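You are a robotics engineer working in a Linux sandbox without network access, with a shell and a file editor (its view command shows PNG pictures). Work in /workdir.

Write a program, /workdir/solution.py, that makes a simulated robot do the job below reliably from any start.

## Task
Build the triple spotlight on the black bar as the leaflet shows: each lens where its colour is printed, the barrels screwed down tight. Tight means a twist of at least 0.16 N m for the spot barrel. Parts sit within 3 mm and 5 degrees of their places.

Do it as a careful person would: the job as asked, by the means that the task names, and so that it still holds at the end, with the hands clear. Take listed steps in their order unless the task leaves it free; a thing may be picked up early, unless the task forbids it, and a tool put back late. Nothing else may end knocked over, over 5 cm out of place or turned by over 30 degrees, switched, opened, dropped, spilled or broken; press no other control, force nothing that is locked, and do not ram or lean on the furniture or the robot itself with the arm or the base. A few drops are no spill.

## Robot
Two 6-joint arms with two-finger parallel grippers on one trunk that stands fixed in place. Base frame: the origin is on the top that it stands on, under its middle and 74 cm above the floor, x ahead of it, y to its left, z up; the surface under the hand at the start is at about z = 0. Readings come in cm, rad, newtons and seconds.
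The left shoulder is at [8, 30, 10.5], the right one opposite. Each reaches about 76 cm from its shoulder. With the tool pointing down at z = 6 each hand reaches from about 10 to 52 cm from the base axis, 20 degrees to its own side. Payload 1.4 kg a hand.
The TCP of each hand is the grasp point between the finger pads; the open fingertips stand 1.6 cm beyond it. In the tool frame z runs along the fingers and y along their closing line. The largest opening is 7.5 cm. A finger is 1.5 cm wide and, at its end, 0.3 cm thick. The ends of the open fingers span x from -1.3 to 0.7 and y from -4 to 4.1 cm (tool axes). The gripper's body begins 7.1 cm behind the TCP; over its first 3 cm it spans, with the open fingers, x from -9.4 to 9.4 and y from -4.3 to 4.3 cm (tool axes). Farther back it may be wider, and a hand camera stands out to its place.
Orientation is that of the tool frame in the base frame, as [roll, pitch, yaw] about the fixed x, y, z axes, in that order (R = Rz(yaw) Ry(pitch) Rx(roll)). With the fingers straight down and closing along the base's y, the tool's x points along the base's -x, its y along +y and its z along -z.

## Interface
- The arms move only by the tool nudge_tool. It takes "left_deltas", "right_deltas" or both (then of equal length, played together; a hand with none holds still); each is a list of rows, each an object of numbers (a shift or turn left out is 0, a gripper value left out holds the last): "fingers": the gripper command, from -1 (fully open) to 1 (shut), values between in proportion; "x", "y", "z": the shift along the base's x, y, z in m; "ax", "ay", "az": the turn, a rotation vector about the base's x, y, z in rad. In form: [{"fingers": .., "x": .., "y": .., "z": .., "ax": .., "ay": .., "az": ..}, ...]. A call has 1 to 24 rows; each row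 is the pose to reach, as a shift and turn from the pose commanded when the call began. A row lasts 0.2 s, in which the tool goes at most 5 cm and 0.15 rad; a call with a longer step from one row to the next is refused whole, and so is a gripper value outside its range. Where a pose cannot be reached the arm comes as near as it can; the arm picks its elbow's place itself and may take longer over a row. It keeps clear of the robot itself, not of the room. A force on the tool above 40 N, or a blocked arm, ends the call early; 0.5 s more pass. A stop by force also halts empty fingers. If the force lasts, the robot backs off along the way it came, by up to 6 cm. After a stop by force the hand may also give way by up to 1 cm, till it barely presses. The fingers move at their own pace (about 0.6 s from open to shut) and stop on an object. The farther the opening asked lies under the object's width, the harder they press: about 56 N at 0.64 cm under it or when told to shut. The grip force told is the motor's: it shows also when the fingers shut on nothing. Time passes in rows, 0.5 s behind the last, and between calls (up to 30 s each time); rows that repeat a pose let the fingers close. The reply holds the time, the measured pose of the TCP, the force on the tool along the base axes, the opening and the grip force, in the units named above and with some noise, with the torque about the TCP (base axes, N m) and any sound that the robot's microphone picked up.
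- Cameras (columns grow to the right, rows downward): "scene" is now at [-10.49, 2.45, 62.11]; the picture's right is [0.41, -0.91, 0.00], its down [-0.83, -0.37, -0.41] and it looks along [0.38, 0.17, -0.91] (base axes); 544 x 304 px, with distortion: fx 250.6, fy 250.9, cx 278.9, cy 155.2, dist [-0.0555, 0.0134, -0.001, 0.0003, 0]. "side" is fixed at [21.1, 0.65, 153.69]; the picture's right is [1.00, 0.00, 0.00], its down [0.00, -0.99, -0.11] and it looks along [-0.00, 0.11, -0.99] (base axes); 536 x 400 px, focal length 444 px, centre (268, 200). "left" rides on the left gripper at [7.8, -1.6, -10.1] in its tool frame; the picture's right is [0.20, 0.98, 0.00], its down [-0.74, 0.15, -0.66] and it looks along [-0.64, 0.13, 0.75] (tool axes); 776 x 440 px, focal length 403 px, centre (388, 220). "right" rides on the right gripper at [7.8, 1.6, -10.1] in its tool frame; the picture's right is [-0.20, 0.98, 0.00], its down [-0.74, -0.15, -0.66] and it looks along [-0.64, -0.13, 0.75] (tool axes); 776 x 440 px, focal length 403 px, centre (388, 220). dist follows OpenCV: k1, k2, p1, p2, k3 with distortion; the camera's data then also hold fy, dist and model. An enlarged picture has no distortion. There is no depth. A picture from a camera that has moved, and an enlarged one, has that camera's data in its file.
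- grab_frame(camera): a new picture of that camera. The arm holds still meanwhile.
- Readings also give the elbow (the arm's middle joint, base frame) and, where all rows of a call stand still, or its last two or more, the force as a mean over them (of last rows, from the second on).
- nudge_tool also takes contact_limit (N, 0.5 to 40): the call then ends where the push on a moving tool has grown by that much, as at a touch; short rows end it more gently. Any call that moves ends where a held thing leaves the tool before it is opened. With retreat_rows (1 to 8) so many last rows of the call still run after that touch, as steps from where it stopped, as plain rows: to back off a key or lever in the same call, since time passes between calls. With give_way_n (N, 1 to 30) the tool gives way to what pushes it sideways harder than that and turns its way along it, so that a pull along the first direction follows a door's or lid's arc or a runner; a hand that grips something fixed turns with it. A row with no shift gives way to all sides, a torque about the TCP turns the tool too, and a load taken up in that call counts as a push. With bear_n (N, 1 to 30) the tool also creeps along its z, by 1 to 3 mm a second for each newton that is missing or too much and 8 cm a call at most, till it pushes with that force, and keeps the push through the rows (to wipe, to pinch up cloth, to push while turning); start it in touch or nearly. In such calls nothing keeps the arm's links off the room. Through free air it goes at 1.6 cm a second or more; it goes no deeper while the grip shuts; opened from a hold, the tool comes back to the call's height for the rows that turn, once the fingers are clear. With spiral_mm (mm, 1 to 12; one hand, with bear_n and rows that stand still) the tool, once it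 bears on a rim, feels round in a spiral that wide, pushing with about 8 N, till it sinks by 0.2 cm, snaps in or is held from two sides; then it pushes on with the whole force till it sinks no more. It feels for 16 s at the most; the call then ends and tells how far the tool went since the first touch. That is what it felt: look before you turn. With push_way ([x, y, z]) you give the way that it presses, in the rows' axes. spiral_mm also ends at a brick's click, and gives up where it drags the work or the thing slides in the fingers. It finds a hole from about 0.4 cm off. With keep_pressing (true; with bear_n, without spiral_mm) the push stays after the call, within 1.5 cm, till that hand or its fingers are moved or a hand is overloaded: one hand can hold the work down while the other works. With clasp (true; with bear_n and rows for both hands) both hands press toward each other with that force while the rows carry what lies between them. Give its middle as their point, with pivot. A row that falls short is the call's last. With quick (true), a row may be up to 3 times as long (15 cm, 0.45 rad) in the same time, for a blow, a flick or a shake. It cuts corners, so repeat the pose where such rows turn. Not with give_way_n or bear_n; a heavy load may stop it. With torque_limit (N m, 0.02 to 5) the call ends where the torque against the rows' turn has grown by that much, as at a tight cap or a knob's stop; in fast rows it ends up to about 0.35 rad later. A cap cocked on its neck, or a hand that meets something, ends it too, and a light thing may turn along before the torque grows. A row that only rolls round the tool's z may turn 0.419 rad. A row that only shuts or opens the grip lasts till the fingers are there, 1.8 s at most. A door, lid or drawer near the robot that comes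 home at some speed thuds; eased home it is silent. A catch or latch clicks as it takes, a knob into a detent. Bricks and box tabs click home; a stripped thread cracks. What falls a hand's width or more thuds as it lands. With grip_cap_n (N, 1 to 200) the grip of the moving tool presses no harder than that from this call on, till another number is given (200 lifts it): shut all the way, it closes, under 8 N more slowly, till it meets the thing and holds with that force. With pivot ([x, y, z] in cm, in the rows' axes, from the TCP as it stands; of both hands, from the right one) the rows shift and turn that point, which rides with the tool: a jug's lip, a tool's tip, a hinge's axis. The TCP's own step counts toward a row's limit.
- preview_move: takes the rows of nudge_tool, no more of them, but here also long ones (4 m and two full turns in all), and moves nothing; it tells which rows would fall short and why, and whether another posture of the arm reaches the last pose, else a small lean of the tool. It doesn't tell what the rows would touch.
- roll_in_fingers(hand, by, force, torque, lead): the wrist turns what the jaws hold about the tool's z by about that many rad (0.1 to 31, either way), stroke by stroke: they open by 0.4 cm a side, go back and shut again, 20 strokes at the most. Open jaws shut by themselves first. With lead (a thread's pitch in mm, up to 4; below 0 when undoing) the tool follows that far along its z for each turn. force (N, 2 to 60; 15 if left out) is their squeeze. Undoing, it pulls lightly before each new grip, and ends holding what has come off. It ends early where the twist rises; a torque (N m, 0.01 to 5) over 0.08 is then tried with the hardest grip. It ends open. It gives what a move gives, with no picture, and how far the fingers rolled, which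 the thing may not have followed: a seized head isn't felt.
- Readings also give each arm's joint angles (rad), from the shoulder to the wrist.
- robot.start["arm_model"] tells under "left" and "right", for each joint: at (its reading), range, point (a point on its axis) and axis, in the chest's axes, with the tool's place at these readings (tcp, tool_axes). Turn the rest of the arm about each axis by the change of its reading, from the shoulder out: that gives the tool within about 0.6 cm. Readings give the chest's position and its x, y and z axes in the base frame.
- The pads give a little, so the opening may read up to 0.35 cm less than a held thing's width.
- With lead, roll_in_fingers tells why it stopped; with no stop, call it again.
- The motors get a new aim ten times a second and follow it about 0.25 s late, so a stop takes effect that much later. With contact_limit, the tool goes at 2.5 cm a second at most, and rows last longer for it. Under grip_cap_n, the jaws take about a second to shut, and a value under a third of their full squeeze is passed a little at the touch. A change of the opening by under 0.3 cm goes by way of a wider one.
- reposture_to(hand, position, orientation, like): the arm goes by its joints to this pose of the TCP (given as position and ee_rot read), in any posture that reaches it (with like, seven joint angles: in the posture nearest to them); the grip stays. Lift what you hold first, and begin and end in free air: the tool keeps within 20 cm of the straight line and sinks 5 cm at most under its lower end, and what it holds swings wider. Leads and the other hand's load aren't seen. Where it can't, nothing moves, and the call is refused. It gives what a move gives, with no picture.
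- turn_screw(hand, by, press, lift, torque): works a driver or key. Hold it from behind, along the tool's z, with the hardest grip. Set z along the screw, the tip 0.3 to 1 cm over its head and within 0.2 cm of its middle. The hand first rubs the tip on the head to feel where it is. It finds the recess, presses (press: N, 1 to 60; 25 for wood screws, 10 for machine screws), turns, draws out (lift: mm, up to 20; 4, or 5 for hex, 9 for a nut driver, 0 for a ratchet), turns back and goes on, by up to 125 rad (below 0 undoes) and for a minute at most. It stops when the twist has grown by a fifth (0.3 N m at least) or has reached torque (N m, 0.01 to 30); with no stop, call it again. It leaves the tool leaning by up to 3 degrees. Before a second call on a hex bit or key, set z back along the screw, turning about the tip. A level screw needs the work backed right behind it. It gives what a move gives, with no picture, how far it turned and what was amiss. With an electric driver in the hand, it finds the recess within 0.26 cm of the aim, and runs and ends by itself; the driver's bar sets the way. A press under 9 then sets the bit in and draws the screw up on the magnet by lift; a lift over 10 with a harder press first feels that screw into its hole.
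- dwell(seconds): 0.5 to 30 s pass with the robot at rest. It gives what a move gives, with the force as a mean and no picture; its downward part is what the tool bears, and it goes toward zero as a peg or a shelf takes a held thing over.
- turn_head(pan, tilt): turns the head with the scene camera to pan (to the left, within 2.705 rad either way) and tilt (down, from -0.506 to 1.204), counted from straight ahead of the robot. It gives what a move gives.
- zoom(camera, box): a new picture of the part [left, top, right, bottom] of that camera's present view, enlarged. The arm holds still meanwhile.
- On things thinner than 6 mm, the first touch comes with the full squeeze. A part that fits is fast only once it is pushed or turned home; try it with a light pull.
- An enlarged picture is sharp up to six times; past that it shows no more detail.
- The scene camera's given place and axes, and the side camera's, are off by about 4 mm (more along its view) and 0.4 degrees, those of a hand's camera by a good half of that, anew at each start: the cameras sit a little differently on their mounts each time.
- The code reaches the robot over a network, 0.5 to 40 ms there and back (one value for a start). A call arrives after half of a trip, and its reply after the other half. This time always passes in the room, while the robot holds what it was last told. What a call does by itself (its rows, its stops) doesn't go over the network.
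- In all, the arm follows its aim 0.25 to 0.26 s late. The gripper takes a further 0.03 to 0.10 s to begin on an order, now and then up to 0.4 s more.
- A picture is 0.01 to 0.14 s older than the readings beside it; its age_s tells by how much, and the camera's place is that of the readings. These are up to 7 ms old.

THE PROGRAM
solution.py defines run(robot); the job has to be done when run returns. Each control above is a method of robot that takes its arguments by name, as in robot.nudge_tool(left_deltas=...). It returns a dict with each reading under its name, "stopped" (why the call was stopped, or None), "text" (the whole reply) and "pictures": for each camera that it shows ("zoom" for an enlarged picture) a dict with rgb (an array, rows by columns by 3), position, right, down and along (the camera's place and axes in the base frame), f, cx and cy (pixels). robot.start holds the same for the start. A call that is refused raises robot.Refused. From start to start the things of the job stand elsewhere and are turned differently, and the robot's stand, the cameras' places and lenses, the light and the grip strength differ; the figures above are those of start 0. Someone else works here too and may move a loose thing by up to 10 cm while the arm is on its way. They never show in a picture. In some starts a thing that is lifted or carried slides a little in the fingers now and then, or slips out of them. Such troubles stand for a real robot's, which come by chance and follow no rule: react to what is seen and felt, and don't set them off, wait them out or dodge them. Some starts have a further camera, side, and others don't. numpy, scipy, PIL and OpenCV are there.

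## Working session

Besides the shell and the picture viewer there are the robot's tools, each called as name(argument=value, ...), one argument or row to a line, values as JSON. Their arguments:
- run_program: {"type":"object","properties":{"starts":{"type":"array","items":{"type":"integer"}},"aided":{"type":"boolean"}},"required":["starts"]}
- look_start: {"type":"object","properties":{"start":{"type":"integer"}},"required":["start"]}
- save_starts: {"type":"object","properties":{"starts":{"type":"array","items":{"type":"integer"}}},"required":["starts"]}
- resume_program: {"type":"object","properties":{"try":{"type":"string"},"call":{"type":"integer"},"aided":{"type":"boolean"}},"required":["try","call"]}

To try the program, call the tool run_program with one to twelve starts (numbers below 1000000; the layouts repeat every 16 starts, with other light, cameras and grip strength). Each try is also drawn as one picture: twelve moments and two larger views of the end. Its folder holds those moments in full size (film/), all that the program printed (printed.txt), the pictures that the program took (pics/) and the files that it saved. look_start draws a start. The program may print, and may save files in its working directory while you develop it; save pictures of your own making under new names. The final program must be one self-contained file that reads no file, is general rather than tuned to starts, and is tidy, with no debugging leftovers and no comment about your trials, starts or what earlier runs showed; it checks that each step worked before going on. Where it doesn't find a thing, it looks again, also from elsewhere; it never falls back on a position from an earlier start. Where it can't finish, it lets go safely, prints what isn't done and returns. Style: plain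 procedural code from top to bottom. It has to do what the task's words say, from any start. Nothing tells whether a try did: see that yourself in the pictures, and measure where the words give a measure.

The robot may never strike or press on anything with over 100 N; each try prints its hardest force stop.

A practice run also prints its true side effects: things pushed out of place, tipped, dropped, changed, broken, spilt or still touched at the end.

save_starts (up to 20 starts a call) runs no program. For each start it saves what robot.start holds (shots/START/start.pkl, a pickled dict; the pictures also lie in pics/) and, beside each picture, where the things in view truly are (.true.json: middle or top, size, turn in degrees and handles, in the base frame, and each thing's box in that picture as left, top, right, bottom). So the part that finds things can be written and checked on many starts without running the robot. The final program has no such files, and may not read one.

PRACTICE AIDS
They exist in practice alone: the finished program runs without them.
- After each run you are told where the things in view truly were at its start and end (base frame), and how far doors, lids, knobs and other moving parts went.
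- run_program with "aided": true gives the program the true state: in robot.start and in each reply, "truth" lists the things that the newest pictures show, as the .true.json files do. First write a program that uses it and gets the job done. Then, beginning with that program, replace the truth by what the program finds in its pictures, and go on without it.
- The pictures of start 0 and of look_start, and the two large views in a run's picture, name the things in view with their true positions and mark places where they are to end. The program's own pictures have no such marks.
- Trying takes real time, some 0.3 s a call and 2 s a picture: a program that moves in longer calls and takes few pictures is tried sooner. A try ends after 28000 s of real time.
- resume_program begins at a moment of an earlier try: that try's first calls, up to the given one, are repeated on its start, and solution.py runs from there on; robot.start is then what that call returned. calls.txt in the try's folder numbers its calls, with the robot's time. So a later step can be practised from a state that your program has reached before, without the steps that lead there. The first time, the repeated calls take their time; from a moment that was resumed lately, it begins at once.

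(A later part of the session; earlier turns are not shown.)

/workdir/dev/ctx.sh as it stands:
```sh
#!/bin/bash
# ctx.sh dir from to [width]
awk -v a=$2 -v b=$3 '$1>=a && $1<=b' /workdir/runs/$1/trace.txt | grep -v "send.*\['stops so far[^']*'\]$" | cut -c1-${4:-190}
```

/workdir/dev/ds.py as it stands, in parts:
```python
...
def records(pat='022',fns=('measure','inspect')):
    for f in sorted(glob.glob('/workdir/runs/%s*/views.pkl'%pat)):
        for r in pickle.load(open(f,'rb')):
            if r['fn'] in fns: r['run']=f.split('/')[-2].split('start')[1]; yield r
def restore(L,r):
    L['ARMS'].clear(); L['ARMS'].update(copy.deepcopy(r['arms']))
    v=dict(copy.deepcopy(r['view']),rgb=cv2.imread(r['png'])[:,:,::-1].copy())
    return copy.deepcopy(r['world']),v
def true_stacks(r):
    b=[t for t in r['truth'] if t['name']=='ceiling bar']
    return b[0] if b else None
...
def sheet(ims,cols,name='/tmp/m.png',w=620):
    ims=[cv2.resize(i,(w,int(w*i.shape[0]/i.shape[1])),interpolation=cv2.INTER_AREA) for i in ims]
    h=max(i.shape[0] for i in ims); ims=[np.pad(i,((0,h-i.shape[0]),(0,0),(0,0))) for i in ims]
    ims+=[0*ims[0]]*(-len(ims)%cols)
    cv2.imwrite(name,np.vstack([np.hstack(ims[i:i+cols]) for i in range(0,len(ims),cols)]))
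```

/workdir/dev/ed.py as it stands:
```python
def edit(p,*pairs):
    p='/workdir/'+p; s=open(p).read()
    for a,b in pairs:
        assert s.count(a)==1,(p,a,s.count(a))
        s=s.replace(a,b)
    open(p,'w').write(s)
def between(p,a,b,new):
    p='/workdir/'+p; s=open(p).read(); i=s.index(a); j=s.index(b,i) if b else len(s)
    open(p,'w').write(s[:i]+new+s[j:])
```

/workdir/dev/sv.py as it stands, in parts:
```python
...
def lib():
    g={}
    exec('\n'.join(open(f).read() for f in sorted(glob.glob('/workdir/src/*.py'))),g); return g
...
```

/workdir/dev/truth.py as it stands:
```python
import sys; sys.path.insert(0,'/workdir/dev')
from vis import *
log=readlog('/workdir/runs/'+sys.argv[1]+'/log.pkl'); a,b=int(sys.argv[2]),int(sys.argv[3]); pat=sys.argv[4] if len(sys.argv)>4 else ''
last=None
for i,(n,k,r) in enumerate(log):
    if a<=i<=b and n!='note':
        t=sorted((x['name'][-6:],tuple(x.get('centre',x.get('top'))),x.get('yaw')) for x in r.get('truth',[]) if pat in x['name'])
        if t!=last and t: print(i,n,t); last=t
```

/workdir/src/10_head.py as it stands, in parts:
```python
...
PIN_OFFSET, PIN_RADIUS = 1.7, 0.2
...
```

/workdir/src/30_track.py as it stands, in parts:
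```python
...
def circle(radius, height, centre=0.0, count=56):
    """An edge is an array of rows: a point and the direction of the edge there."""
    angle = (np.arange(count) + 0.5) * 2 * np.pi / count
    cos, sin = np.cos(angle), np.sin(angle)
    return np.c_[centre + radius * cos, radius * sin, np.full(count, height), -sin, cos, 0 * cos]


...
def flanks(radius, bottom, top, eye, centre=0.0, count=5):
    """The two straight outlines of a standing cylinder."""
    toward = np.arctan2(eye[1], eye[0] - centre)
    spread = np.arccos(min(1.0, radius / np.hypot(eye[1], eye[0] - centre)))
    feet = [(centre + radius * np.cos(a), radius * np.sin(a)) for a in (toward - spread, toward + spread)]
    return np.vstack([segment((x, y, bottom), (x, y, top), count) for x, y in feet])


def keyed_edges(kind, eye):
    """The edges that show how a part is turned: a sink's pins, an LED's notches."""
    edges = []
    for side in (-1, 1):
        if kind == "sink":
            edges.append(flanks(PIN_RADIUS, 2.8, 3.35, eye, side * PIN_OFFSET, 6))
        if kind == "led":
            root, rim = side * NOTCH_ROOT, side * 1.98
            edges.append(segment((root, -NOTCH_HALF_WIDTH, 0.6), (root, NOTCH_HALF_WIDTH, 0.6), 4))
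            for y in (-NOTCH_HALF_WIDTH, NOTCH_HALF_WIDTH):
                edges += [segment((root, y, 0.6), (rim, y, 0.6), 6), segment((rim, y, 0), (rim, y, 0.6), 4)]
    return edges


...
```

```bash
cd /workdir; dev/ctx.sh 024_start75 0 260 220; python3 dev/truth.py 024_start75 0 260 sink | cut -c1-250 | head -40
```

```text
   8  calibrate_mount left True [fingers 1.00]
  10  calibrate_mount right True [fingers 0.99]
  10  withdraw 
  16  survey 
  39  survey [bar 0.97] ['blue', 'white', 'amber'] [ 224.6 -113.    -0.     0.     0.    97.2] [('barrel', 35, -28), ('barrel', 8, -45), ('sink', -4, 22), ('barrel', 42, -48), ('lens', 1, -20), ('lens', 36, -16), ('led',
  39  approach left ('sink', None) at [26.7 34.2] seat 2 spot None cost 0.2 tilt 0 head 0.26->4.19  t=21 real=54
  42   sight_part True [sink 0.88,sink 0.88] change [ 0.5 -1.6  0.  -0.   0.  -1.2] bias [ 1.5 -0.2  0.  -0.5]
  42  approach True
  42  pick_up 
  44   sight_part True [sink 0.87,sink 0.86] change [ 0.4  1.   0.   0.  -0.   0.7] bias [ 1.   1.9 -0.  -0.9]
  46   sight_part True [sink 0.88,sink 0.87] change [ 1.8 -0.7 -0.   0.   0.  -0.2] bias [ 1.   1.2 -0.  -0.5]
  47   grip True 4.1
  48  mount 
  51   measure [sink 0.80,bar 0.93] rel [ 6.6  0.1 40.   0.8 -1.9  1.2] inhand [-0.1  0.2 -0.8  0.2  0.1  0.1] bar [ 3.5 -2.7] bias [ 1.6 -1.1  1.1 -1.7]
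  53   measure [sink 0.77,bar 0.93] rel [ 0.6  4.4 24.6  0.1 -0.2  0.3] inhand [-0.1  0.1  0.3  0.1 -0.1 -0. ] bar [-0.5  1. ] bias [ 1.5 -1.   1.  -1.6]
  55   measure [sink 0.87,bar 0.97] rel [-0.3  1.3 13.2  0.3 -0.1  0. ] inhand [ 0.4  0.  -0.4  0.3 -0.2 -0.2] bar [-0.2 -0.2] bias [ 1.5 -1.1  1.1 -1.8]
  57   measure [sink 0.87,bar 0.97] rel [ 2.   1.9 14.5 -0.1 -0.2  0.4] inhand [ 0.  -0.1 -0.  -0.  -0.   0.1] bar [0.4 0.3] bias [ 1.3 -0.9  1.  -1.7]
  59   measure [sink 0.86,bar 0.96] rel [ 0.4  0.6 14.1  0.5  0.2  0.1] inhand [-0.2 -0.   0.2 -0.1  0.1 -0.1] bar [-0.1 -0.4] bias [ 1.6 -1.1  1.  -1.6]
  60   sink_by 1.06 went 1.09 F [-0.7, -1.2, 0.4]
  61   measure [sink 0.89,bar 0.93] rel [ 0.6 -0.4  3.4  0.   0.  -0. ] inhand [-0.  -0.1  0.  -0.3  0.1  0.1] bar [-0.4  0.2] bias [ 1.7 -1.2  1.1 -1.3]
  62   sink_by 0.74 went 0.35 F [-1.2, -1.6, 7.1]
  63   measure [sink 0.88,bar 0.95] rel [ 0.7 -0.5 -0.2 -0.3 -0.1 -0.2] inhand [ 0.1 -0.1 -0.1 -0.2 -0.  -0. ] bar [ 0.1 -0.1] bias [ 1.6 -1.2  1.  -1.3]
  67   inspect [bar 0.83,sink 0.94,bar 0.86,sink 0.94] [ 0.1 -0.4  0.3 -0.7 -0.7 -0.1] bias [ 1.7 -1.5  1.  -2.8]
  67  approach right ('sink', None) at [35.2 -0.8] seat 0 spot None cost 0.7 tilt 0 head 2.23->7.33  t=79 real=135
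  75   sight_part True [sink 0.71,sink 0.73] change [ 9.8  1.6  0.   0.  -0.   0.3] bias [-5.5 -3.3  0.   2.7]
  75  approach False
  75  approach right ('sink', None) at [36.3 -3.4] seat 0 spot None cost 1.5 tilt -0.2 head 2.36->7.59  t=106 real=166
  78   sight_part True [sink 0.57,sink 0.62] change [  0.4 -13.3   0.    0.    0.   -1.8] bias [-9.8  4.1  0.5  2.7]
  78  approach True
  78  pick_up 
  80   sight_part True [sink 0.52,sink 0.55] change [-8.6 12.  -0.   0.  -0.  10. ] bias [-10.3   5.4   0.6  12.7]
  82   sight_part False [sink 0.25,sink 0.22] change [-0. -0.  0. -0.  0.  0.] bias [-10.3   5.4   0.6  12.7]
  82   !! pick_up a sink was lost from sight []
  82  withdraw 
  89  survey 
 112  survey [bar 0.93] ['blue', 'white', 'amber'] [ 224.6 -113.    -0.     0.     0.    97.2] [('barrel', 35, -28), ('sink', -4, 22), ('barrel', 42, -48), ('lens', 1, -20), ('lens', 36, -16), ('sink', 35, -1), ('barrel'
 112  approach right ('sink', None) at [35.1 -0.8] seat 0 spot None cost 1.9 tilt -0.2 head 1.83->6.94  t=137 real=231
 117   sight_part True [sink 0.62,sink 0.78] change [ 13.9 -27.1   0.   -0.    0.   -5.7] bias [-4.5  1.7  0.3 -2.3]
 117  approach False
 117  approach left ('sink', None) at [35.8 -3.8] seat 1 spot None cost 1.2 tilt 0 head 4.19->9.42  t=165 real=252
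 125   sight_part True [sink 0.90,sink 0.89] change [-11.6  25.1   0.   -0.    0.    4.6] bias [-1.4 -2.5  1.1  1.5]
 125  approach False
 125  approach right ('sink', None) at [35.6 -1. ] seat 0 spot None cost 2.4 tilt -0.2 head 1.96->7.07  t=194 real=282
 133   sight_part True [sink 0.73,sink 0.73] change [  9.1 -23.1  -0.    0.    0.   -3. ] bias [-2.5  0.   0.2  2.4]
 133  approach True
 133  pick_up 
 135   sight_part True [sink 0.85,sink 0.85] change [-3.4  8.3 -0.   0.  -0.  -1.1] bias [-1.3 -1.6  0.2  0.1]
 137   sight_part True [sink 0.93,sink 0.94] change [-0.3  1.7 -0.  -0.   0.   0.4] bias [-0.8 -1.3  0.2 -1.1]
 138   grip True 4.14
 139  mount 
 142   measure [sink 0.72,bar 0.75] rel [-12.4   1.2  40.1   2.6   3.9   1.9] inhand [ 1.  -0.2  0.1 -0.5  0.3  0.6] bar [-9.8  0.8] bias [ 1.3 -5.4  1.7 -6.4]
 144   measure [sink 0.73,bar 0.77] rel [ 0.2  1.  20.1  0.7 -0.5  0.1] inhand [ 0.1  0.2 -0.3 -0.  -0.5  0.1] bar [0.2 0.2] bias [ 1.4 -5.9  1.3 -7.2]
 146   measure [sink 0.90,bar 0.82] rel [-1.3 -0.  12.6  1.8  1.3 -0.7] inhand [-0.5  0.1  0.4  0.6  0.8 -1.1] bar [ 0.6 -0.5] bias [ 1.6 -6.8  1.5 -8.4]
 148   measure [sink 0.90,bar 0.88] rel [-0.4 -1.3 13.4  0.4  0.3 -0.4] inhand [ 0.1  0.   0.2  0.2 -0.1 -0.2] bar [ 0.1 -0. ] bias [ 1.8 -6.8  1.5 -8.9]
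 150   measure [sink 0.90,bar 0.93] rel [-1.4 -0.9 12.5 -0.1 -0.1  0.3] inhand [ 0.   0.  -0.1  0.  -0.1  0.1] bar [ 0.  -0.3] bias [ 1.9 -6.8  1.5 -9. ]
 152   measure [sink 0.90,bar 0.91] rel [-0.6  0.1 14.1  0.2  0.2 -0.1] inhand [-0.   0.  -0.   0.   0.1  0. ] bar [-0.   0.1] bias [ 1.8 -6.8  1.5 -8.7]
 153   sink_by 1.06 went 0.68 F [2.6, 0.6, 6.9]
 154   measure [sink 0.91,bar 0.90] rel [-0.2 -0.7  7.6  0.3 -0.2 -0.2] inhand [-0.   0.  -0.1  0.   0.  -0. ] bar [ 0.  -0.3] bias [ 1.5 -6.7  1.4 -8.7]
 156   send right {'bear_n': 8, 'spiral_mm': 3, 'push_way': [0, 0, -1]} F [2.5, 3.3, 10.7] M [0.2, 0.04, -0.05]  ['the right tool went since the first touch: [0.01, -0.01, -0.02]']
 157   measure [sink 0.89,bar 0.91] rel [ 0.2 -1.6  7.6 -1.4 -0.8 -0.1] inhand [-0.1  0.  -0.   0.   0.1  0. ] bar [ 0.3 -1.3] bias [ 1.3 -6.6  1.8 -8.3]
 161   measure [sink 0.90,bar 0.90] rel [ 0.1  1.9 11.1  0.2  0.3  0.1] inhand [-0.  -0.   0.   0.   0.1 -0. ] bar [-0.3  1.7] bias [ 1.9 -6.7  1.5 -8.7]
 163   measure [sink 0.88,bar 0.93] rel [ 0.1 -1.4 12.9 -0.   0.2  0.3] inhand [ 0.1  0.1  0.1  0.2 -0.1  0.1] bar [ 0.1 -0.1] bias [ 1.9 -6.8  1.5 -9.1]
 165   measure [sink 0.90,bar 0.92] rel [-0.6 -0.7 13.1 -0.4 -0.3 -0.3] inhand [-0.1  0.  -0.  -0.   0.1 -0. ] bar [-0.5  0.2] bias [ 1.6 -6.3  1.4 -8.5]
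 167   measure [sink 0.90,bar 0.88] rel [-0.1 -0.8 12.7  0.7  0.1  0.2] inhand [ 0.   0.   0.1  0.1 -0.1 -0.1] bar [ 0.1 -0.3] bias [ 1.7 -6.9  1.4 -9.1]
 168   sink_by 0.92 went 0.56 F [1.3, 0.2, 6.1]
 169   measure [sink 0.89,bar 0.90] rel [-0.2 -0.6  7.7  0.6 -0.2  0.3] inhand [ 0.   0.  -0.  -0.1 -0.1  0.1] bar [0.4 0. ] bias [ 1.5 -6.7  1.4 -8.5]
 171   send right {'bear_n': 8, 'spiral_mm': 3, 'push_way': [0, 0, -1]} F [2.1, 2.2, 11.1] M [0.25, 0.04, -0.05]  ['the right tool went since the first touch: [0.01, -0.02, -0.02]']
 172   measure [sink 0.89,bar 0.92] rel [ 0.3 -1.5  7.6 -1.  -0.7  0.1] inhand [-0.   0.   0.   0.1  0.1 -0.1] bar [-0. -1.] bias [ 1.3 -6.6  1.7 -8.5]
 176   measure [sink 0.90,bar 0.90] rel [ 0.4  0.7 11.3  0.4  0.4  0.2] inhand [-0.   0.1  0.   0.2  0.1 -0. ] bar [0.  1.2] bias [ 1.7 -6.8  1.4 -9. ]
 178   measure [sink 0.89,bar 0.92] rel [-0.6  0.3 14.   0.   0.1  0.1] inhand [ 0.1 -0.1  0.1  0.  -0.  -0.2] bar [-0.  -0.1] bias [ 1.8 -6.8  1.5 -9.1]
 179   sink_by 1.05 went 0.67 F [1.2, -0.7, 7.6]
 180   measure [sink 0.90,bar 0.89] rel [-0.4 -0.4  7.6 -0.  -0.3  0.1] inhand [-0.1  0.1 -0.2  0.   0.   0.1] bar [-0.1 -0.3] bias [ 1.5 -6.7  1.4 -8.9]
 182   send right {'bear_n': 8, 'spiral_mm': 3, 'push_way': [0, 0, -1]} F [3.9, 2.8, 9.5] M [0.2, 0.08, -0.02]  ['the right tool went since the first touch: [0.03, -0.02, -0.03]']
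 183   measure [sink 0.91,bar 0.93] rel [ 0.  -1.2  7.5 -1.5 -1.   0.2] inhand [-0.1  0.1 -0.1  0.2  0.1  0. ] bar [ 0.1 -1.5] bias [ 1.2 -6.6  1.7 -8.5]
 185   !! mount a sink would not go into its seat []
 185  withdraw 
 190  survey 
 213  survey [bar 0.94] ['blue', 'white', 'amber'] [ 224.5 -113.1   -0.     0.     0.    97.2] [('barrel', 35, -28), ('barrel', 8, -45), ('sink', -4, 22), ('barrel', 42, -48), ('lens', 1, -20), ('lens', 36, -16), ('led',
 213  set_down 
 217   sink_by 0.70 went 0.69 F [0.4, -1.2, 1.0]
 218   sink_by 0.70 went 0.68 F [-0.1, -0.7, 2.0]
 219   sink_by 0.70 went 0.66 F [-0.3, -0.8, 1.7]
 220   sink_by 0.70 went 0.12 F [0.2, -1.1, 7.2]
 223  approach right ('sink', None) at [ 26.  -40.2] seat 0 spot None cost 0.2 tilt 0 head 4.84->12.44  t=385 real=606
 226   sight_part True [sink 0.84,sink 0.84] change [-2.4 -2.6  0.  -0.  -0.   3. ] bias [ 0.7 -5.4  1.4 -0.8]
 226  approach True
 226  pick_up 
 228   sight_part True [sink 0.92,sink 0.92] change [ 1.8  0.4 -0.   0.  -0.  -0.1] bias [ 0.  -5.2  1.5 -1.4]
 230   sight_part True [sink 0.97,sink 0.98] change [-0.3 -0.1  0.   0.  -0.  -0.1] bias [-0.3 -5.3  1.5 -1.2]
 231   grip True 4.1
 232  mount 
 235   measure [sink 0.86,bar 0.96] rel [-4.6 -1.2 43.6  0.8 -0.2 -0.4] inhand [ 0.3 -0.7 -0.2 -0.1 -0.1 -0.1] bar [-6.  -0.6] bias [-0.7 -6.1  1.2 -2.5]
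 237   measure [sink 0.82,bar 0.92] rel [ 0.8  1.3 22.6  0.3  0.2  0.4] inhand [ 0.  -0.1  0.2  0.1 -0.1  0. ] bar [0.7 0.4] bias [-0.7 -6.2  1.3 -2.4]
 239   measure [sink 0.91,bar 0.98] rel [ 0.2  0.6 13.5  0.4  0.4  0.3] inhand [-0.2 -0.   0.1  0.   0.3 -0.1] bar [0.1 0. ] bias [-0.6 -6.6  1.8 -2.4]
 240   sink_by 1.00 went 0.93 F [0.7, 0.0, 0.6]
 241   measure [sink 0.91,bar 0.95] rel [0.2 0.1 4.1 0.2 0.4 0.3] inhand [ 0.   0.1 -0.   0.  -0.   0.1] bar [-0.   0.4] bias [-0.5 -6.6  1.7 -2.4]
 242   sink_by 0.81 went 0.37 F [0.8, -1.0, 7.5]
 243   measure [sink 0.93,bar 0.94] rel [0.2 0.2 0.3 0.1 0.4 0.2] inhand [ 0.1  0.1 -0.1  0.1 -0.  -0.1] bar [ 0.2 -0.2] bias [-0.4 -6.4  1.7 -2.5]
 247   inspect [bar 0.83,sink 0.88,bar 0.89,sink 0.88] [ 0.5 -0.1  0.3  1.5 -0.3  1.1] bias [-0.6 -6.6  1.6 -3. ]
 247  approach left ('sink', None) at [-4.1 22. ] seat 1 spot None cost 3.2 tilt -0.35 head 3.93->9.29  t=424 real=676
 250   send left {} F [0.3, -0.2, 1.1] M [-0.09, -0.04, -0.05]  ["left hand out of reach, approached as far as the arm can: row 6 (row 6: the arm would meet the robot's body; short by 0.7 cm and 0.035 rad)"]
 252   sight_part False [sink 0.00,sink 0.00] change [0. 0. 0. 0. 0. 0.] bias [ 1.5 -1.1  1.  -1.5]
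 252   !! approach a sink is no longer where it was []
 252  withdraw 
 253   send left {} F [0.2, -0.5, 0.6] M [-0.09, -0.05, 0.03]  ['left hand out of reach, approached as far as the arm can: row 1 (row 1: joint 4 at its end (1 is at the shoulder); short by 0.5 cm and 0.0 rad)']
 258  survey 
0 start [('t sink', (-4.1, 22.2, 1.8), -32.0), ('t sink', (26.9, 34.4, 1.8), -130.0), ('t sink', (35.5, -0.7, 1.8), 163.0)]
47 nudge_tool [('t sink', (-4.1, 22.2, 1.8), -32.0), ('t sink', (26.9, 34.5, 1.8), -130.0), ('t sink', (35.5, -0.7, 1.8), 163.0)]
48 nudge_tool [('t sink', (-4.1, 22.2, 1.8), -32.0), ('t sink', (26.5, 34.4, 4.3), -130.0), ('t sink', (35.5, -0.7, 1.8), 163.0)]
49 nudge_tool [('t sink', (-4.1, 22.2, 1.8), -32.0), ('t sink', (29.2, 10.3, 15.3), 140.0), ('t sink', (35.5, -0.7, 1.8), 163.0)]
50 nudge_tool [('t sink', (-4.1, 22.2, 1.8), -32.0), ('t sink', (21.1, -1.7, 8.3), 99.0), ('t sink', (35.5, -0.7, 1.8), 163.0)]
52 nudge_tool [('t sink', (-4.1, 22.2, 1.8), -32.0), ('t sink', (21.5, -1.1, 6.7), 98.0), ('t sink', (35.5, -0.7, 1.8), 163.0)]
54 nudge_tool [('t sink', (-4.1, 22.2, 1.8), -32.0), ('t sink', (21.2, -1.0, 5.6), 98.0), ('t sink', (35.5, -0.7, 1.8), 163.0)]
56 nudge_tool [('t sink', (-4.1, 22.2, 1.8), -32.0), ('t sink', (21.3, -1.2, 5.8), 98.0), ('t sink', (35.5, -0.7, 1.8), 163.0)]
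58 nudge_tool [('t sink', (-4.1, 22.2, 1.8), -32.0), ('t sink', (21.1, -1.1, 5.7), 98.0), ('t sink', (35.5, -0.7, 1.8), 163.0)]
60 nudge_tool [('t sink', (-4.1, 22.2, 1.8), -32.0), ('t sink', (21.1, -1.1, 4.6), 98.0), ('t sink', (35.5, -0.7, 1.8), 163.0)]
62 nudge_tool [('t sink', (-4.1, 22.2, 1.8), -32.0), ('t sink', (21.1, -1.1, 4.3), 97.0), ('t sink', (35.5, -0.7, 1.8), 163.0)]
65 nudge_tool [('t sink', (-4.1, 22.2, 1.8), -32.0), ('t sink', (21.1, -1.1, 4.2), 97.0), ('t sink', (35.5, -0.7, 1.8), 163.0)]
138 nudge_tool [('t sink', (-4.1, 22.2, 1.8), -32.0), ('t sink', (21.1, -1.1, 4.2), 97.0), ('t sink', (35.4, -0.7, 1.8), 163.0)]
139 nudge_tool [('t sink', (-4.1, 22.2, 1.8), -32.0), ('t sink', (21.1, -1.1, 4.2), 97.0), ('t sink', (35.3, -0.6, 3.7), 163.0)]
140 nudge_tool [('t sink', (-4.1, 22.2, 1.8), -32.0), ('t sink', (21.1, -1.1, 4.2), 97.0), ('t sink', (23.2, -20.0, 13.2), 101.0)]
141 nudge_tool [('t sink', (-4.1, 22.2, 1.8), -32.0), ('t sink', (21.1, -1.1, 4.2), 97.0), ('t sink', (23.5, -19.8, 8.4), 101.0)]
143 nudge_tool [('t sink', (-4.1, 22.2, 1.8), -32.0), ('t sink', (21.1, -1.1, 4.2), 97.0), ('t sink', (23.7, -21.0, 6.4), 99.0)]
145 nudge_tool [('t sink', (-4.1, 22.2, 1.8), -32.0), ('t sink', (21.1, -1.1, 4.2), 97.0), ('t sink', (23.5, -20.9, 5.7), 99.0)]
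149 nudge_tool [('t sink', (-4.1, 22.2, 1.8), -32.0), ('t sink', (21.1, -1.1, 4.2), 97.0), ('t sink', (23.5, -20.8, 5.6), 100.0)]
151 nudge_tool [('t sink', (-4.1, 22.2, 1.8), -32.0), ('t sink', (21.1, -1.1, 4.2), 97.0), ('t sink', (23.6, -20.9, 5.8), 99.0)]
153 nudge_tool [('t sink', (-4.1, 22.2, 1.8), -32.0), ('t sink', (21.1, -1.1, 4.2), 97.0), ('t sink', (23.5, -21.0, 5.1), 100.0)]
155 nudge_tool [('t sink', (-4.1, 22.2, 1.8), -32.0), ('t sink', (21.1, -1.1, 4.2), 97.0), ('t sink', (23.5, -21.0, 5.2), 100.0)]
156 nudge_tool [('t sink', (-4.1, 22.2, 1.8), -32.0), ('t sink', (21.1, -1.1, 4.2), 97.0), ('t sink', (23.5, -21.0, 5.1), 100.0)]
159 nudge_tool [('t sink', (-4.1, 22.2, 1.8), -32.0), ('t sink', (21.1, -1.1, 4.2), 97.0), ('t sink', (24.0, -20.7, 6.0), 100.0)]
160 nudge_tool [('t sink', (-4.1, 22.2, 1.8), -32.0), ('t sink', (21.1, -1.1, 4.2), 97.0), ('t sink', (23.8, -21.0, 5.5), 100.0)]
162 nudge_tool [('t sink', (-4.1, 22.2, 1.8), -32.0), ('t sink', (21.1, -1.1, 4.2), 97.0), ('t sink', (23.5, -21.0, 5.7), 100.0)]
164 nudge_tool [('t sink', (-4.1, 22.2, 1.8), -32.0), ('t sink', (21.1, -1.1, 4.2), 97.0), ('t sink', (23.5, -20.9, 5.6), 99.0)]
166 nudge_tool [('t sink', (-4.1, 22.2, 1.8), -32.0), ('t sink', (21.1, -1.1, 4.2), 97.0), ('t sink', (23.5, -21.0, 5.7), 100.0)]
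168 nudge_tool [('t sink', (-4.1, 22.2, 1.8), -32.0), ('t sink', (21.1, -1.1, 4.2), 97.0), ('t sink', (23.5, -21.0, 5.2), 100.0)]
171 nudge_tool [('t sink', (-4.1, 22.2, 1.8), -32.0), ('t sink', (21.1, -1.1, 4.2), 97.0), ('t sink', (23.5, -21.0, 5.1), 100.0)]
174 nudge_tool [('t sink', (-4.1, 22.2, 1.8), -32.0), ('t sink', (21.1, -1.1, 4.2), 97.0), ('t sink', (24.0, -20.7, 5.8), 100.0)]
175 nudge_tool [('t sink', (-4.1, 22.2, 1.8), -32.0), ('t sink', (21.1, -1.1, 4.2), 97.0), ('t sink', (23.7, -21.0, 5.5), 100.0)]
177 nudge_tool [('t sink', (-4.1, 22.2, 1.8), -32.0), ('t sink', (21.1, -1.1, 4.2), 97.0), ('t sink', (23.7, -20.9, 5.8), 100.0)]
179 nudge_tool [('t sink', (-4.1, 22.2, 1.8), -32.0), ('t sink', (21.1, -1.1, 4.2), 97.0), ('t sink', (23.6, -20.9, 5.1), 100.0)]
182 nudge_tool [('t sink', (-4.1, 22.2, 1.8), -32.0), ('t sink', (21.1, -1.1, 4.2), 97.0), ('t sink', (23.6, -21.0, 5.1), 100.0)]
185 nudge_tool [('t sink', (-4.1, 22.2, 1.8), -32.0), ('t sink', (21.1, -1.1, 4.2), 97.0), ('t sink', (24.1, -20.8, 5.7), 100.0)]
186 nudge_tool [('t sink', (-4.1, 22.2, 1.8), -32.0), ('t sink', (21.1, -1.1, 4.2), 97.0), ('t sink', (24.1, -20.8, 5.8), 100.0)]
189 nudge_tool [('t sink', (-4.1, 22.2, 1.8), -32.0), ('t sink', (21.1, -1.1, 4.2), 97.0), ('t sink', (24.4, -20.6, 16.0), 100.0)]
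190 nudge_tool [('t sink', (-4.1, 22.2, 1.8), -32.0), ('t sink', (14.0, -47.6, 16.7), -9.0), ('t sink', (21.1, -1.1, 4.2), 97.0)]
203 turn_head [('t sink', (-4.1, 22.2, 1.8), -32.0), ('t sink', (13.9, -47.6, 16.7), -9.0), ('t sink', (21.1, -1.1, 4.2), 97.0)]
```

```bash
cd /workdir; python3 dev/truth.py 024_start75 0 2 bar; python3 dev/truth.py 024_start75 236 250 sink | cut -c1-200;  cat mont.py | head -20; python3 - <<'E'
import cv2,numpy as np
d='/workdir/runs/024_start75/'
ims=[cv2.imread(d+'o%04d.jpg'%n) for n in (75,78,152,241)]
cv2.imwrite('/tmp/m.png',np.vstack([np.hstack(ims[:2]),np.hstack(ims[2:])]))
E
```

```text
0 start [('barrel', (8.7, -44.8, 3.5), -135.0), ('barrel', (35.1, -28.3, 3.5), 31.0), ('barrel', (41.6, -48.4, 3.5), 31.0), ('ng bar', (22.4, -11.0, 1.7), -83.0)]
236 nudge_tool [('t sink', (-4.1, 22.2, 1.8), -32.0), ('t sink', (21.1, -1.1, 4.2), 97.0), ('t sink', (23.8, -21.0, 6.5), 97.0)]
238 nudge_tool [('t sink', (-4.1, 22.2, 1.8), -32.0), ('t sink', (21.1, -1.1, 4.2), 97.0), ('t sink', (23.7, -21.0, 5.5), 96.0)]
240 nudge_tool [('t sink', (-4.1, 22.2, 1.8), -32.0), ('t sink', (21.1, -1.1, 4.2), 97.0), ('t sink', (23.7, -21.0, 4.6), 96.0)]
242 nudge_tool [('t sink', (-4.1, 22.2, 1.8), -32.0), ('t sink', (21.1, -1.1, 4.2), 97.0), ('t sink', (23.7, -21.0, 4.2), 96.0)]
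245 nudge_tool [('t sink', (-4.1, 22.2, 1.8), -32.0), ('t sink', (21.1, -1.1, 4.2), 97.0), ('t sink', (23.6, -21.0, 4.2), 97.0)]
import sys,cv2,numpy as np,os
def mont(files,out,cols=3,w=None,label=True):
    ims=[cv2.imread(f) if isinstance(f,str) else f for f in files]
    if w: ims=[cv2.resize(i,(w,int(i.shape[0]*w/i.shape[1])),interpolation=cv2.INTER_AREA if w<i.shape[1] else cv2.INTER_CUBIC) for i in ims]
    H=max(i.shape[0] for i in ims); W=max(i.shape[1] for i in ims)
    rows=(len(ims)+cols-1)//cols
    M=np.zeros((rows*H,cols*W,3),np.uint8)
    for k,i in enumerate(ims):
        i=i.copy()
        if label and isinstance(files[k],str): cv2.putText(i,os.path.basename(files[k])[:-4],(3,14),0,0.5,(0,255,255),1)
        M[k//cols*H:k//cols*H+i.shape[0],k%cols*W:k%cols*W+i.shape[1]]=i
    cv2.imwrite(out,M)
if __name__=='__main__':
    mont(sys.argv[4:],sys.argv[1],int(sys.argv[2]),int(sys.argv[3]) or None)
```

View /tmp/m.png

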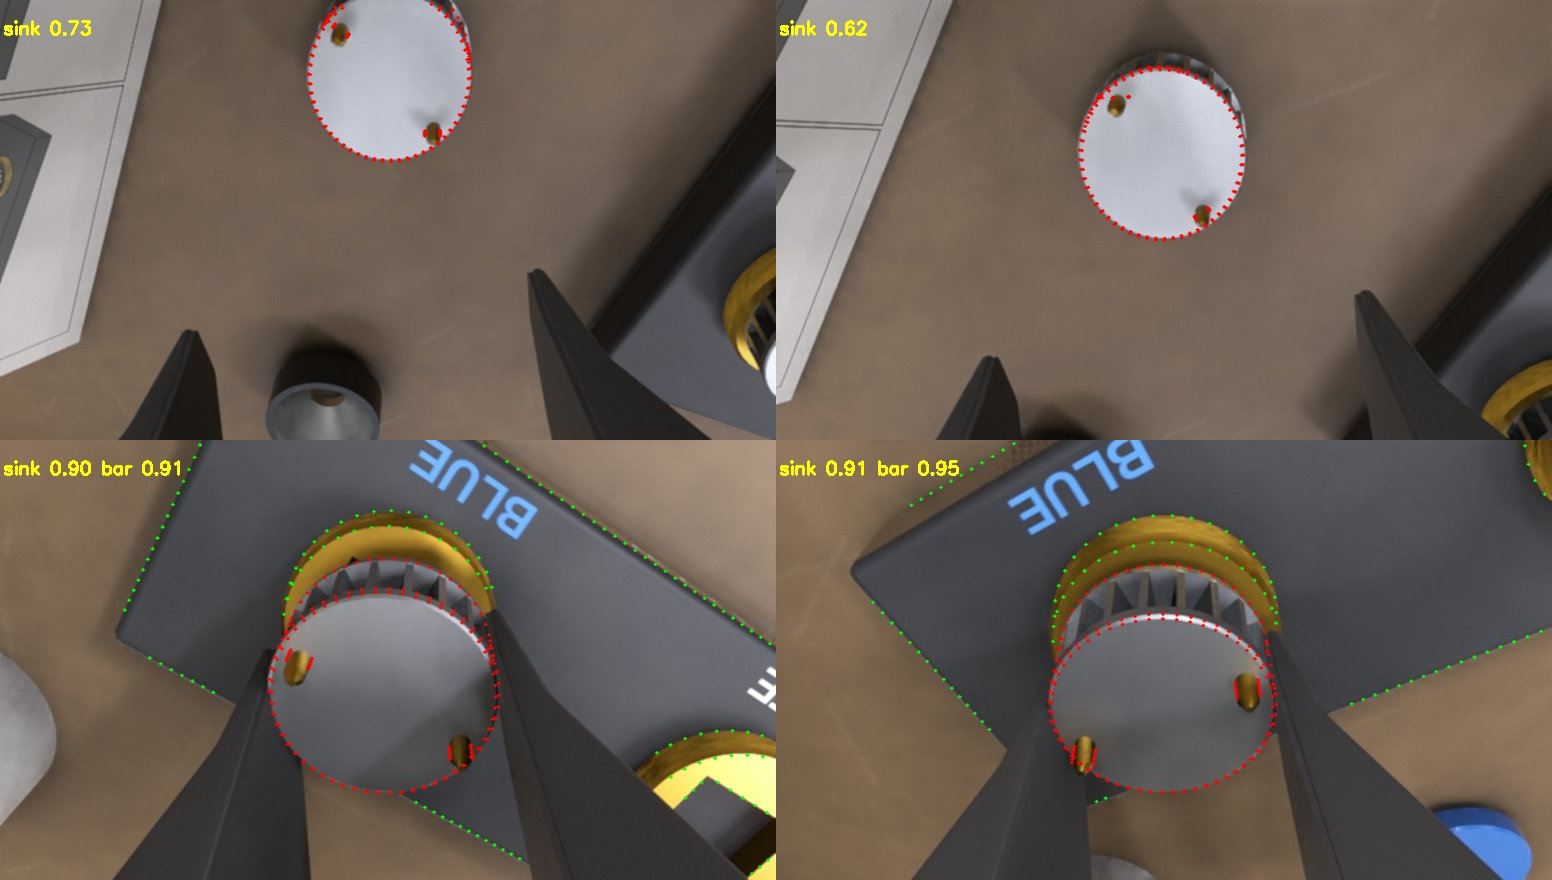

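```bash
cd /workdir; cat /tmp/r24.log; ls runs/022*/views.pkl | wc -l; cat dev/sv.py; python3 - <<'E'
import sys; sys.path.insert(0,'/workdir/dev')
from ds import *
L=lib()
rs=[r for r in records('022',('measure',)) if r['arms'][r['hand']]['held']['kind']=='sink']
print(len(rs))
ims=[]
for r in rs[3::len(rs)//12][:12]:
    w,v=restore(L,r); P=L['sight_held'](r['hand'],v)
    for s in (-1,1):
        c=L['project'](v,L['carry'](P,(s*1.7,0,3.1))); k=int(0.7*L['pixels_per_cm'](v,P[:3,3]))
        im=cv2.getRectSubPix(v['rgb'][:,:,::-1].copy(),(2*k,2*k),tuple((c-0.5).tolist())); im=cv2.resize(im,(240,240),interpolation=cv2.INTER_CUBIC)
        for z,rad,col in((2.8,.2,(0,255,0)),(3.4,.2,(0,0,255)),(3.6,0.0,(255,0,0))):
            for q in L['project'](v,L['carry'](P,L['circle'](rad,z,s*1.7,12)[:,:3])):
                q=(q-c)*120/k+120; cv2.circle(im,tuple(q.astype(int).tolist()),1,col,-1)
        ims.append(im)
sheet(ims,6,w=240)
E
```

```text
12
import sys; sys.path.insert(0,'/workdir/dev')
import glob, numpy as np, cv2
from vis import readlog, pic
def lib():
    g={}
    exec('\n'.join(open(f).read() for f in sorted(glob.glob('/workdir/src/*.py'))),g); return g
NAMES={'heat sink':'sink','led module':'led','reflector cup':'cup','spot barrel':'barrel'}
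def load_survey(d,L):
    log=readlog(d+'/log.pkl'); tiles=[];hands=[];T={}
    for i,(n,k,r) in enumerate(log):
        if n=='zoom':
            p=pic(r); v=dict(rgb=p['rgb'],pose=L['camera_pose'](p),f=p['f'],centre=np.array([p['cx'],p['cy']]),truth=r.get('truth',[]))
            nx=log[i+1] if i+1<len(log) else ('','',{})
            if nx[0]=='note' and nx[1]=='tile': tiles.append(v)
            if nx[0]=='note' and nx[1]=='view': v.update(nx[2]); hands.append(v)
        if n!='note':
            for t in r.get('truth',[]): T[(t['name'],tuple(t['centre']))]=t
    return dict(tiles=tiles,hands=hands,truth=list(T.values()),start=log[0][2])
def dirs(): return sorted(glob.glob('/workdir/runs/018_*')+glob.glob('/workdir/runs/019_*'),key=lambda d:int(d.split('start')[1]))
232
```

View /tmp/m.png

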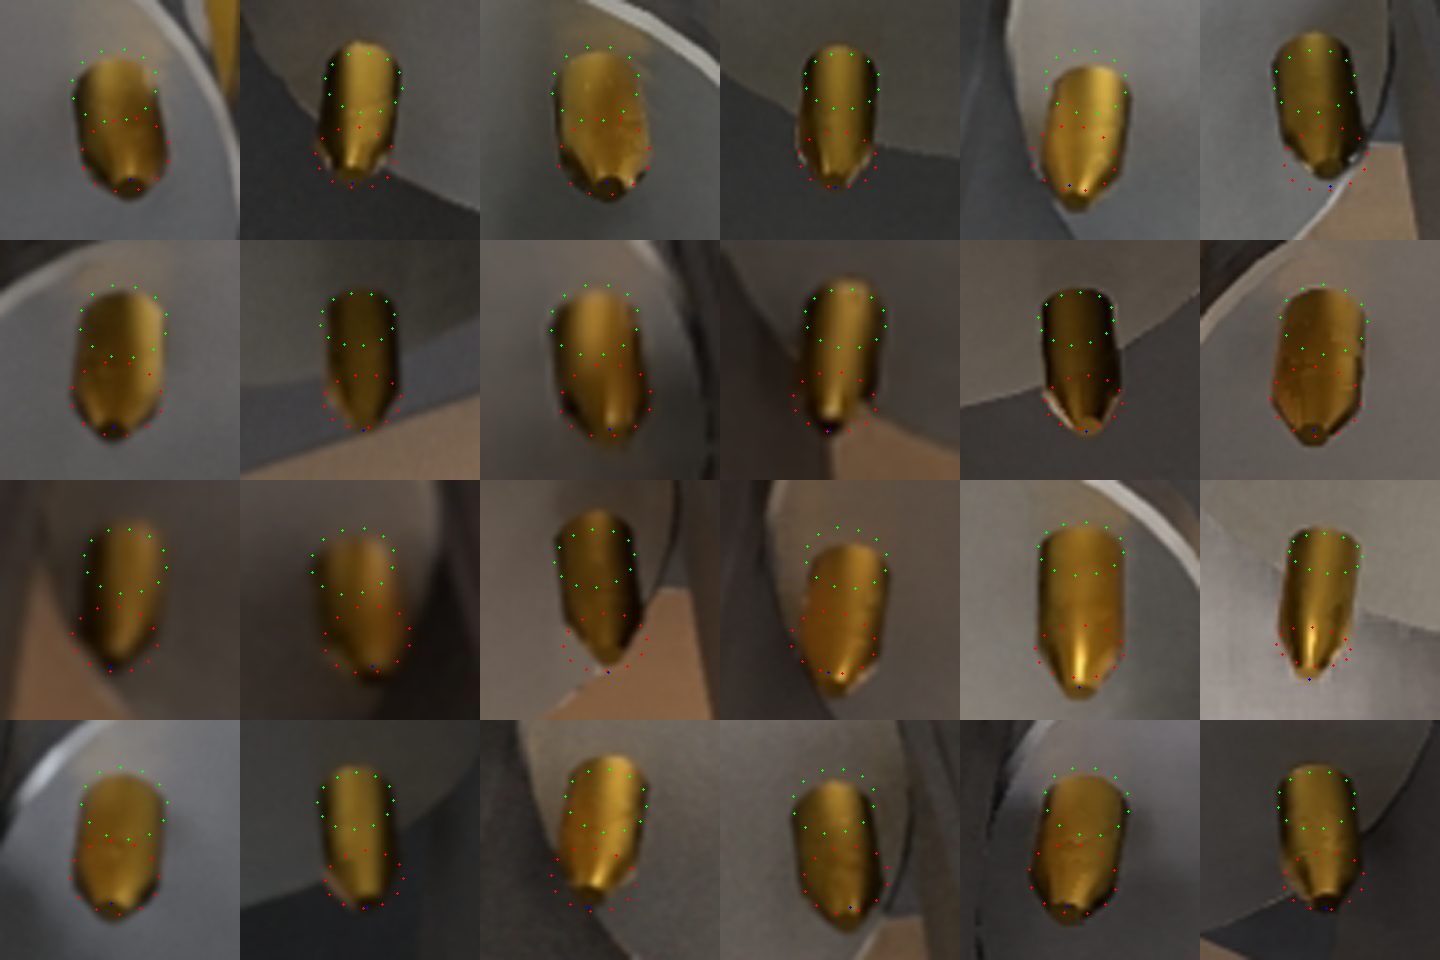

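```bash
cd /workdir/dev; cat > y1.py <<'E'
import sys; sys.path.insert(0,'/workdir/dev')
from ds import *
L=lib(); np.set_printoptions(precision=2,suppress=True)
kind=sys.argv[1]; pat=sys.argv[2]; name={'sink':'heat sink','led':'led module'}[kind]
rs=[r for r in records(pat,('measure',)) if r['arms'][r['hand']]['held']['kind']==kind]
out={}
import itertools
for key,grp in itertools.groupby(rs,lambda r:(r['run'],r['args']['seat'])):
    grp=list(grp)[:4]; es=[]; held=None
    for r in grp:
        w,v=restore(L,r); h=r['hand']
        if held is not None: L['ARMS'][h]['held']['pose']=held
        try: P=L['sight_held'](h,v)
        except Exception as e: continue
        held=L['ARMS'][h]['held']['pose']
        if r['args']['doubt']!=L['CLOSE'] : continue
        if not L['sight_bar'](w,h,v,r['args']['seat'],L['CLOSE'],L['assembly'](w),[(kind,P)]): continue
        P=L['tool_now'](h)@held
        ts=[t for t in r['truth'] if t['name']==name]; b=true_stacks(r)
        if not ts or not b: continue
        t=min(ts,key=lambda t:np.hypot(t['centre'][0]-P[0,3],t['centre'][1]-P[1,3]))
        es.append(np.degrees(L['wrapped'](L['yaw_of'](P)-L['yaw_of'](w['bar'])-np.radians(t['yaw']-b['yaw']),np.pi)))
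    if es: out[key]=es
e=np.array([x for v in out.values() for x in v]); print(kind,len(e),'mean %.2f std %.2f'%(e.mean(),e.std()),'worst',np.sort(np.abs(e))[-8:])
E
OMP_NUM_THREADS=1 python3 y1.py sink 022
python3 - <<'E'
from ed import *
edit('src/30_track.py',("""            edges.append(flanks(PIN_RADIUS, 2.8, 3.35, eye, side * PIN_OFFSET, 6))
""","""            foot = circle(PIN_RADIUS, 2.8, side * PIN_OFFSET, 28)
            facing = np.cross(foot[:, 3:], eye - foot[:, :3])[:, 2] < 0
            edges += [flanks(PIN_RADIUS, 2.8, 3.35, eye, side * PIN_OFFSET, 6), foot[facing]]
"""))
E
OMP_NUM_THREADS=1 python3 y1.py sink 022; OMP_NUM_THREADS=1 python3 y1.py led 022; cat /tmp/r24.log
```

```text
Traceback (most recent call last):
  File "/workdir/dev/y1.py", line 16, in <module>
    if r['args']['doubt']!=L['CLOSE'] : continue
       ~~~~~~~~~^^^^^^^^^
KeyError: 'doubt'
Traceback (most recent call last):
  File "/workdir/dev/y1.py", line 16, in <module>
    if r['args']['doubt']!=L['CLOSE'] : continue
       ~~~~~~~~~^^^^^^^^^
KeyError: 'doubt'
Traceback (most recent call last):
  File "/workdir/dev/y1.py", line 16, in <module>
    if r['args']['doubt']!=L['CLOSE'] : continue
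       ~~~~~~~~~^^^^^^^^^
KeyError: 'doubt'
```

```bash
cd /workdir/dev; sed -i "s/if r\['args'\]\['doubt'\]!=L\['CLOSE'\] : continue/if r is grp[0] or r is grp[1]: continue/" y1.py
OMP_NUM_THREADS=1 python3 y1.py sink 022; OMP_NUM_THREADS=1 python3 y1.py led 022; sed -i 's/, foot\[facing\]\]/, foot[facing][:0]]/' ../src/30_track.py;  OMP_NUM_THREADS=1 python3 y1.py sink 022;  sed -i 's/, foot\[facing\]\[:0\]\]/, foot[facing]]/' ../src/30_track.py; cat /tmp/r24.log; ps aux | grep replay.py | head -3
```

```text
agent     6985  0.0  0.0   4324  2676 ?        S    17:12   0:00 grep replay.pyTraceback (most recent call last):
  File "/workdir/dev/y1.py", line 17, in <module>
    if not L['sight_bar'](w,h,v,r['args']['seat'],L['CLOSE'],L['assembly'](w),[(kind,P)]): continue
           ~~~~~~~~~~~~~~^^^^^^^^^^^^^^^^^^^^^^^^^^^^^^^^^^^^^^^^^^^^^^^^^^^^^^^^^^^^^^^^
  File "<string>", line 1424, in sight_bar
  File "<string>", line 853, in level
KeyError: 'errors'
Traceback (most recent call last):
  File "/workdir/dev/y1.py", line 17, in <module>
    if not L['sight_bar'](w,h,v,r['args']['seat'],L['CLOSE'],L['assembly'](w),[(kind,P)]): continue
           ~~~~~~~~~~~~~~^^^^^^^^^^^^^^^^^^^^^^^^^^^^^^^^^^^^^^^^^^^^^^^^^^^^^^^^^^^^^^^^
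  File "<string>", line 1424, in sight_bar
  File "<string>", line 853, in level
KeyError: 'errors'
Traceback (most recent call last):
  File "/workdir/dev/y1.py", line 17, in <module>
    if not L['sight_bar'](w,h,v,r['args']['seat'],L['CLOSE'],L['assembly'](w),[(kind,P)]): continue
           ~~~~~~~~~~~~~~^^^^^^^^^^^^^^^^^^^^^^^^^^^^^^^^^^^^^^^^^^^^^^^^^^^^^^^^^^^^^^^^
  File "<string>", line 1424, in sight_bar
  File "<string>", line 853, in level
KeyError: 'errors'
```

```bash
cd /workdir/dev; python3 - <<'E'
from ed import *
edit('dev/ds.py',("    v=dict(copy","    for a in L['ARMS'].values(): a.setdefault('errors',[np.zeros(4)]); a.setdefault('mishaps',[])\n    v=dict(copy"))
E
export OMP_NUM_THREADS=1; python3 y1.py sink 022;  python3 y1.py led 022; sed -i 's/, foot\[facing\]\]/, foot[facing][:0]]/' ../src/30_track.py;  python3 y1.py sink 022;  sed -i 's/, foot\[facing\]\[:0\]\]/, foot[facing]]/' ../src/30_track.py; cat /tmp/r24.log
```

```text
sink 66 mean 0.89 std 5.68 worst [ 1.42  1.46  1.62  1.64  1.67  1.81 32.62 32.72]
led 60 mean -0.09 std 0.32 worst [0.52 0.54 0.65 0.68 0.73 0.74 0.74 0.77]
sink 66 mean 1.12 std 6.93 worst [ 3.91  4.16  4.17  4.79  5.43  5.5  33.36 42.75]
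```

```bash
cd /workdir/dev; cat >> y1.py <<'E'
g=e[np.abs(e)<10]; print('inliers mean %.2f std %.2f'%(g.mean(),g.std()))
if len(sys.argv)>3: print({k:np.round(v,1).tolist() for k,v in out.items()})
E
export OMP_NUM_THREADS=1; python3 y1.py sink 022 v; cat /tmp/r24.log
```

```text
sink 66 mean 0.89 std 5.68 worst [ 1.42  1.46  1.62  1.64  1.67  1.81 32.62 32.72]
inliers mean -0.10 std 0.82
{('49', 1): [0.9, 1.0], ('49', 2): [-0.4, 0.3], ('49', 0): [0.5, 0.4], ('50', 2): [1.0, 0.2], ('50', 1): [-0.7, -0.7], ('50', 0): [-0.3, 0.4], ('51', 0): [-0.7, -0.7], ('51', 1): [-0.4, -1.1], ('51', 2): [-0.6, -0.2], ('52', 2): [-0.6, -0.4], ('52', 1): [1.4, 1.2], ('52', 0): [0.7, 0.7], ('53', 0): [1.1, 1.8], ('53', 2): [-0.6, -0.5], ('53', 1): [32.7, 32.6], ('54', 0): [-0.0, -0.4], ('54', 2): [0.6, 0.2], ('54', 1): [-0.7, -1.3], ('57', 2): [-0.7, -1.7], ('57', 1): [1.4, -0.1], ('57', 0): [0.1, -0.3], ('58', 2): [1.4, 1.6], ('58', 1): [0.5, 0.7], ('58', 0): [0.1, 0.5], ('59', 1): [-1.6, -1.0], ('59', 2): [-1.0, -0.7], ('59', 0): [-1.5, -1.0], ('61', 1): [-1.2, -0.7], ('61', 0): [-0.5, -0.1], ('61', 2): [-0.2, 0.0], ('62', 2): [-0.5, -0.2], ('62', 1): [-0.9, -0.4], ('62', 0): [0.0, -0.6]}
```

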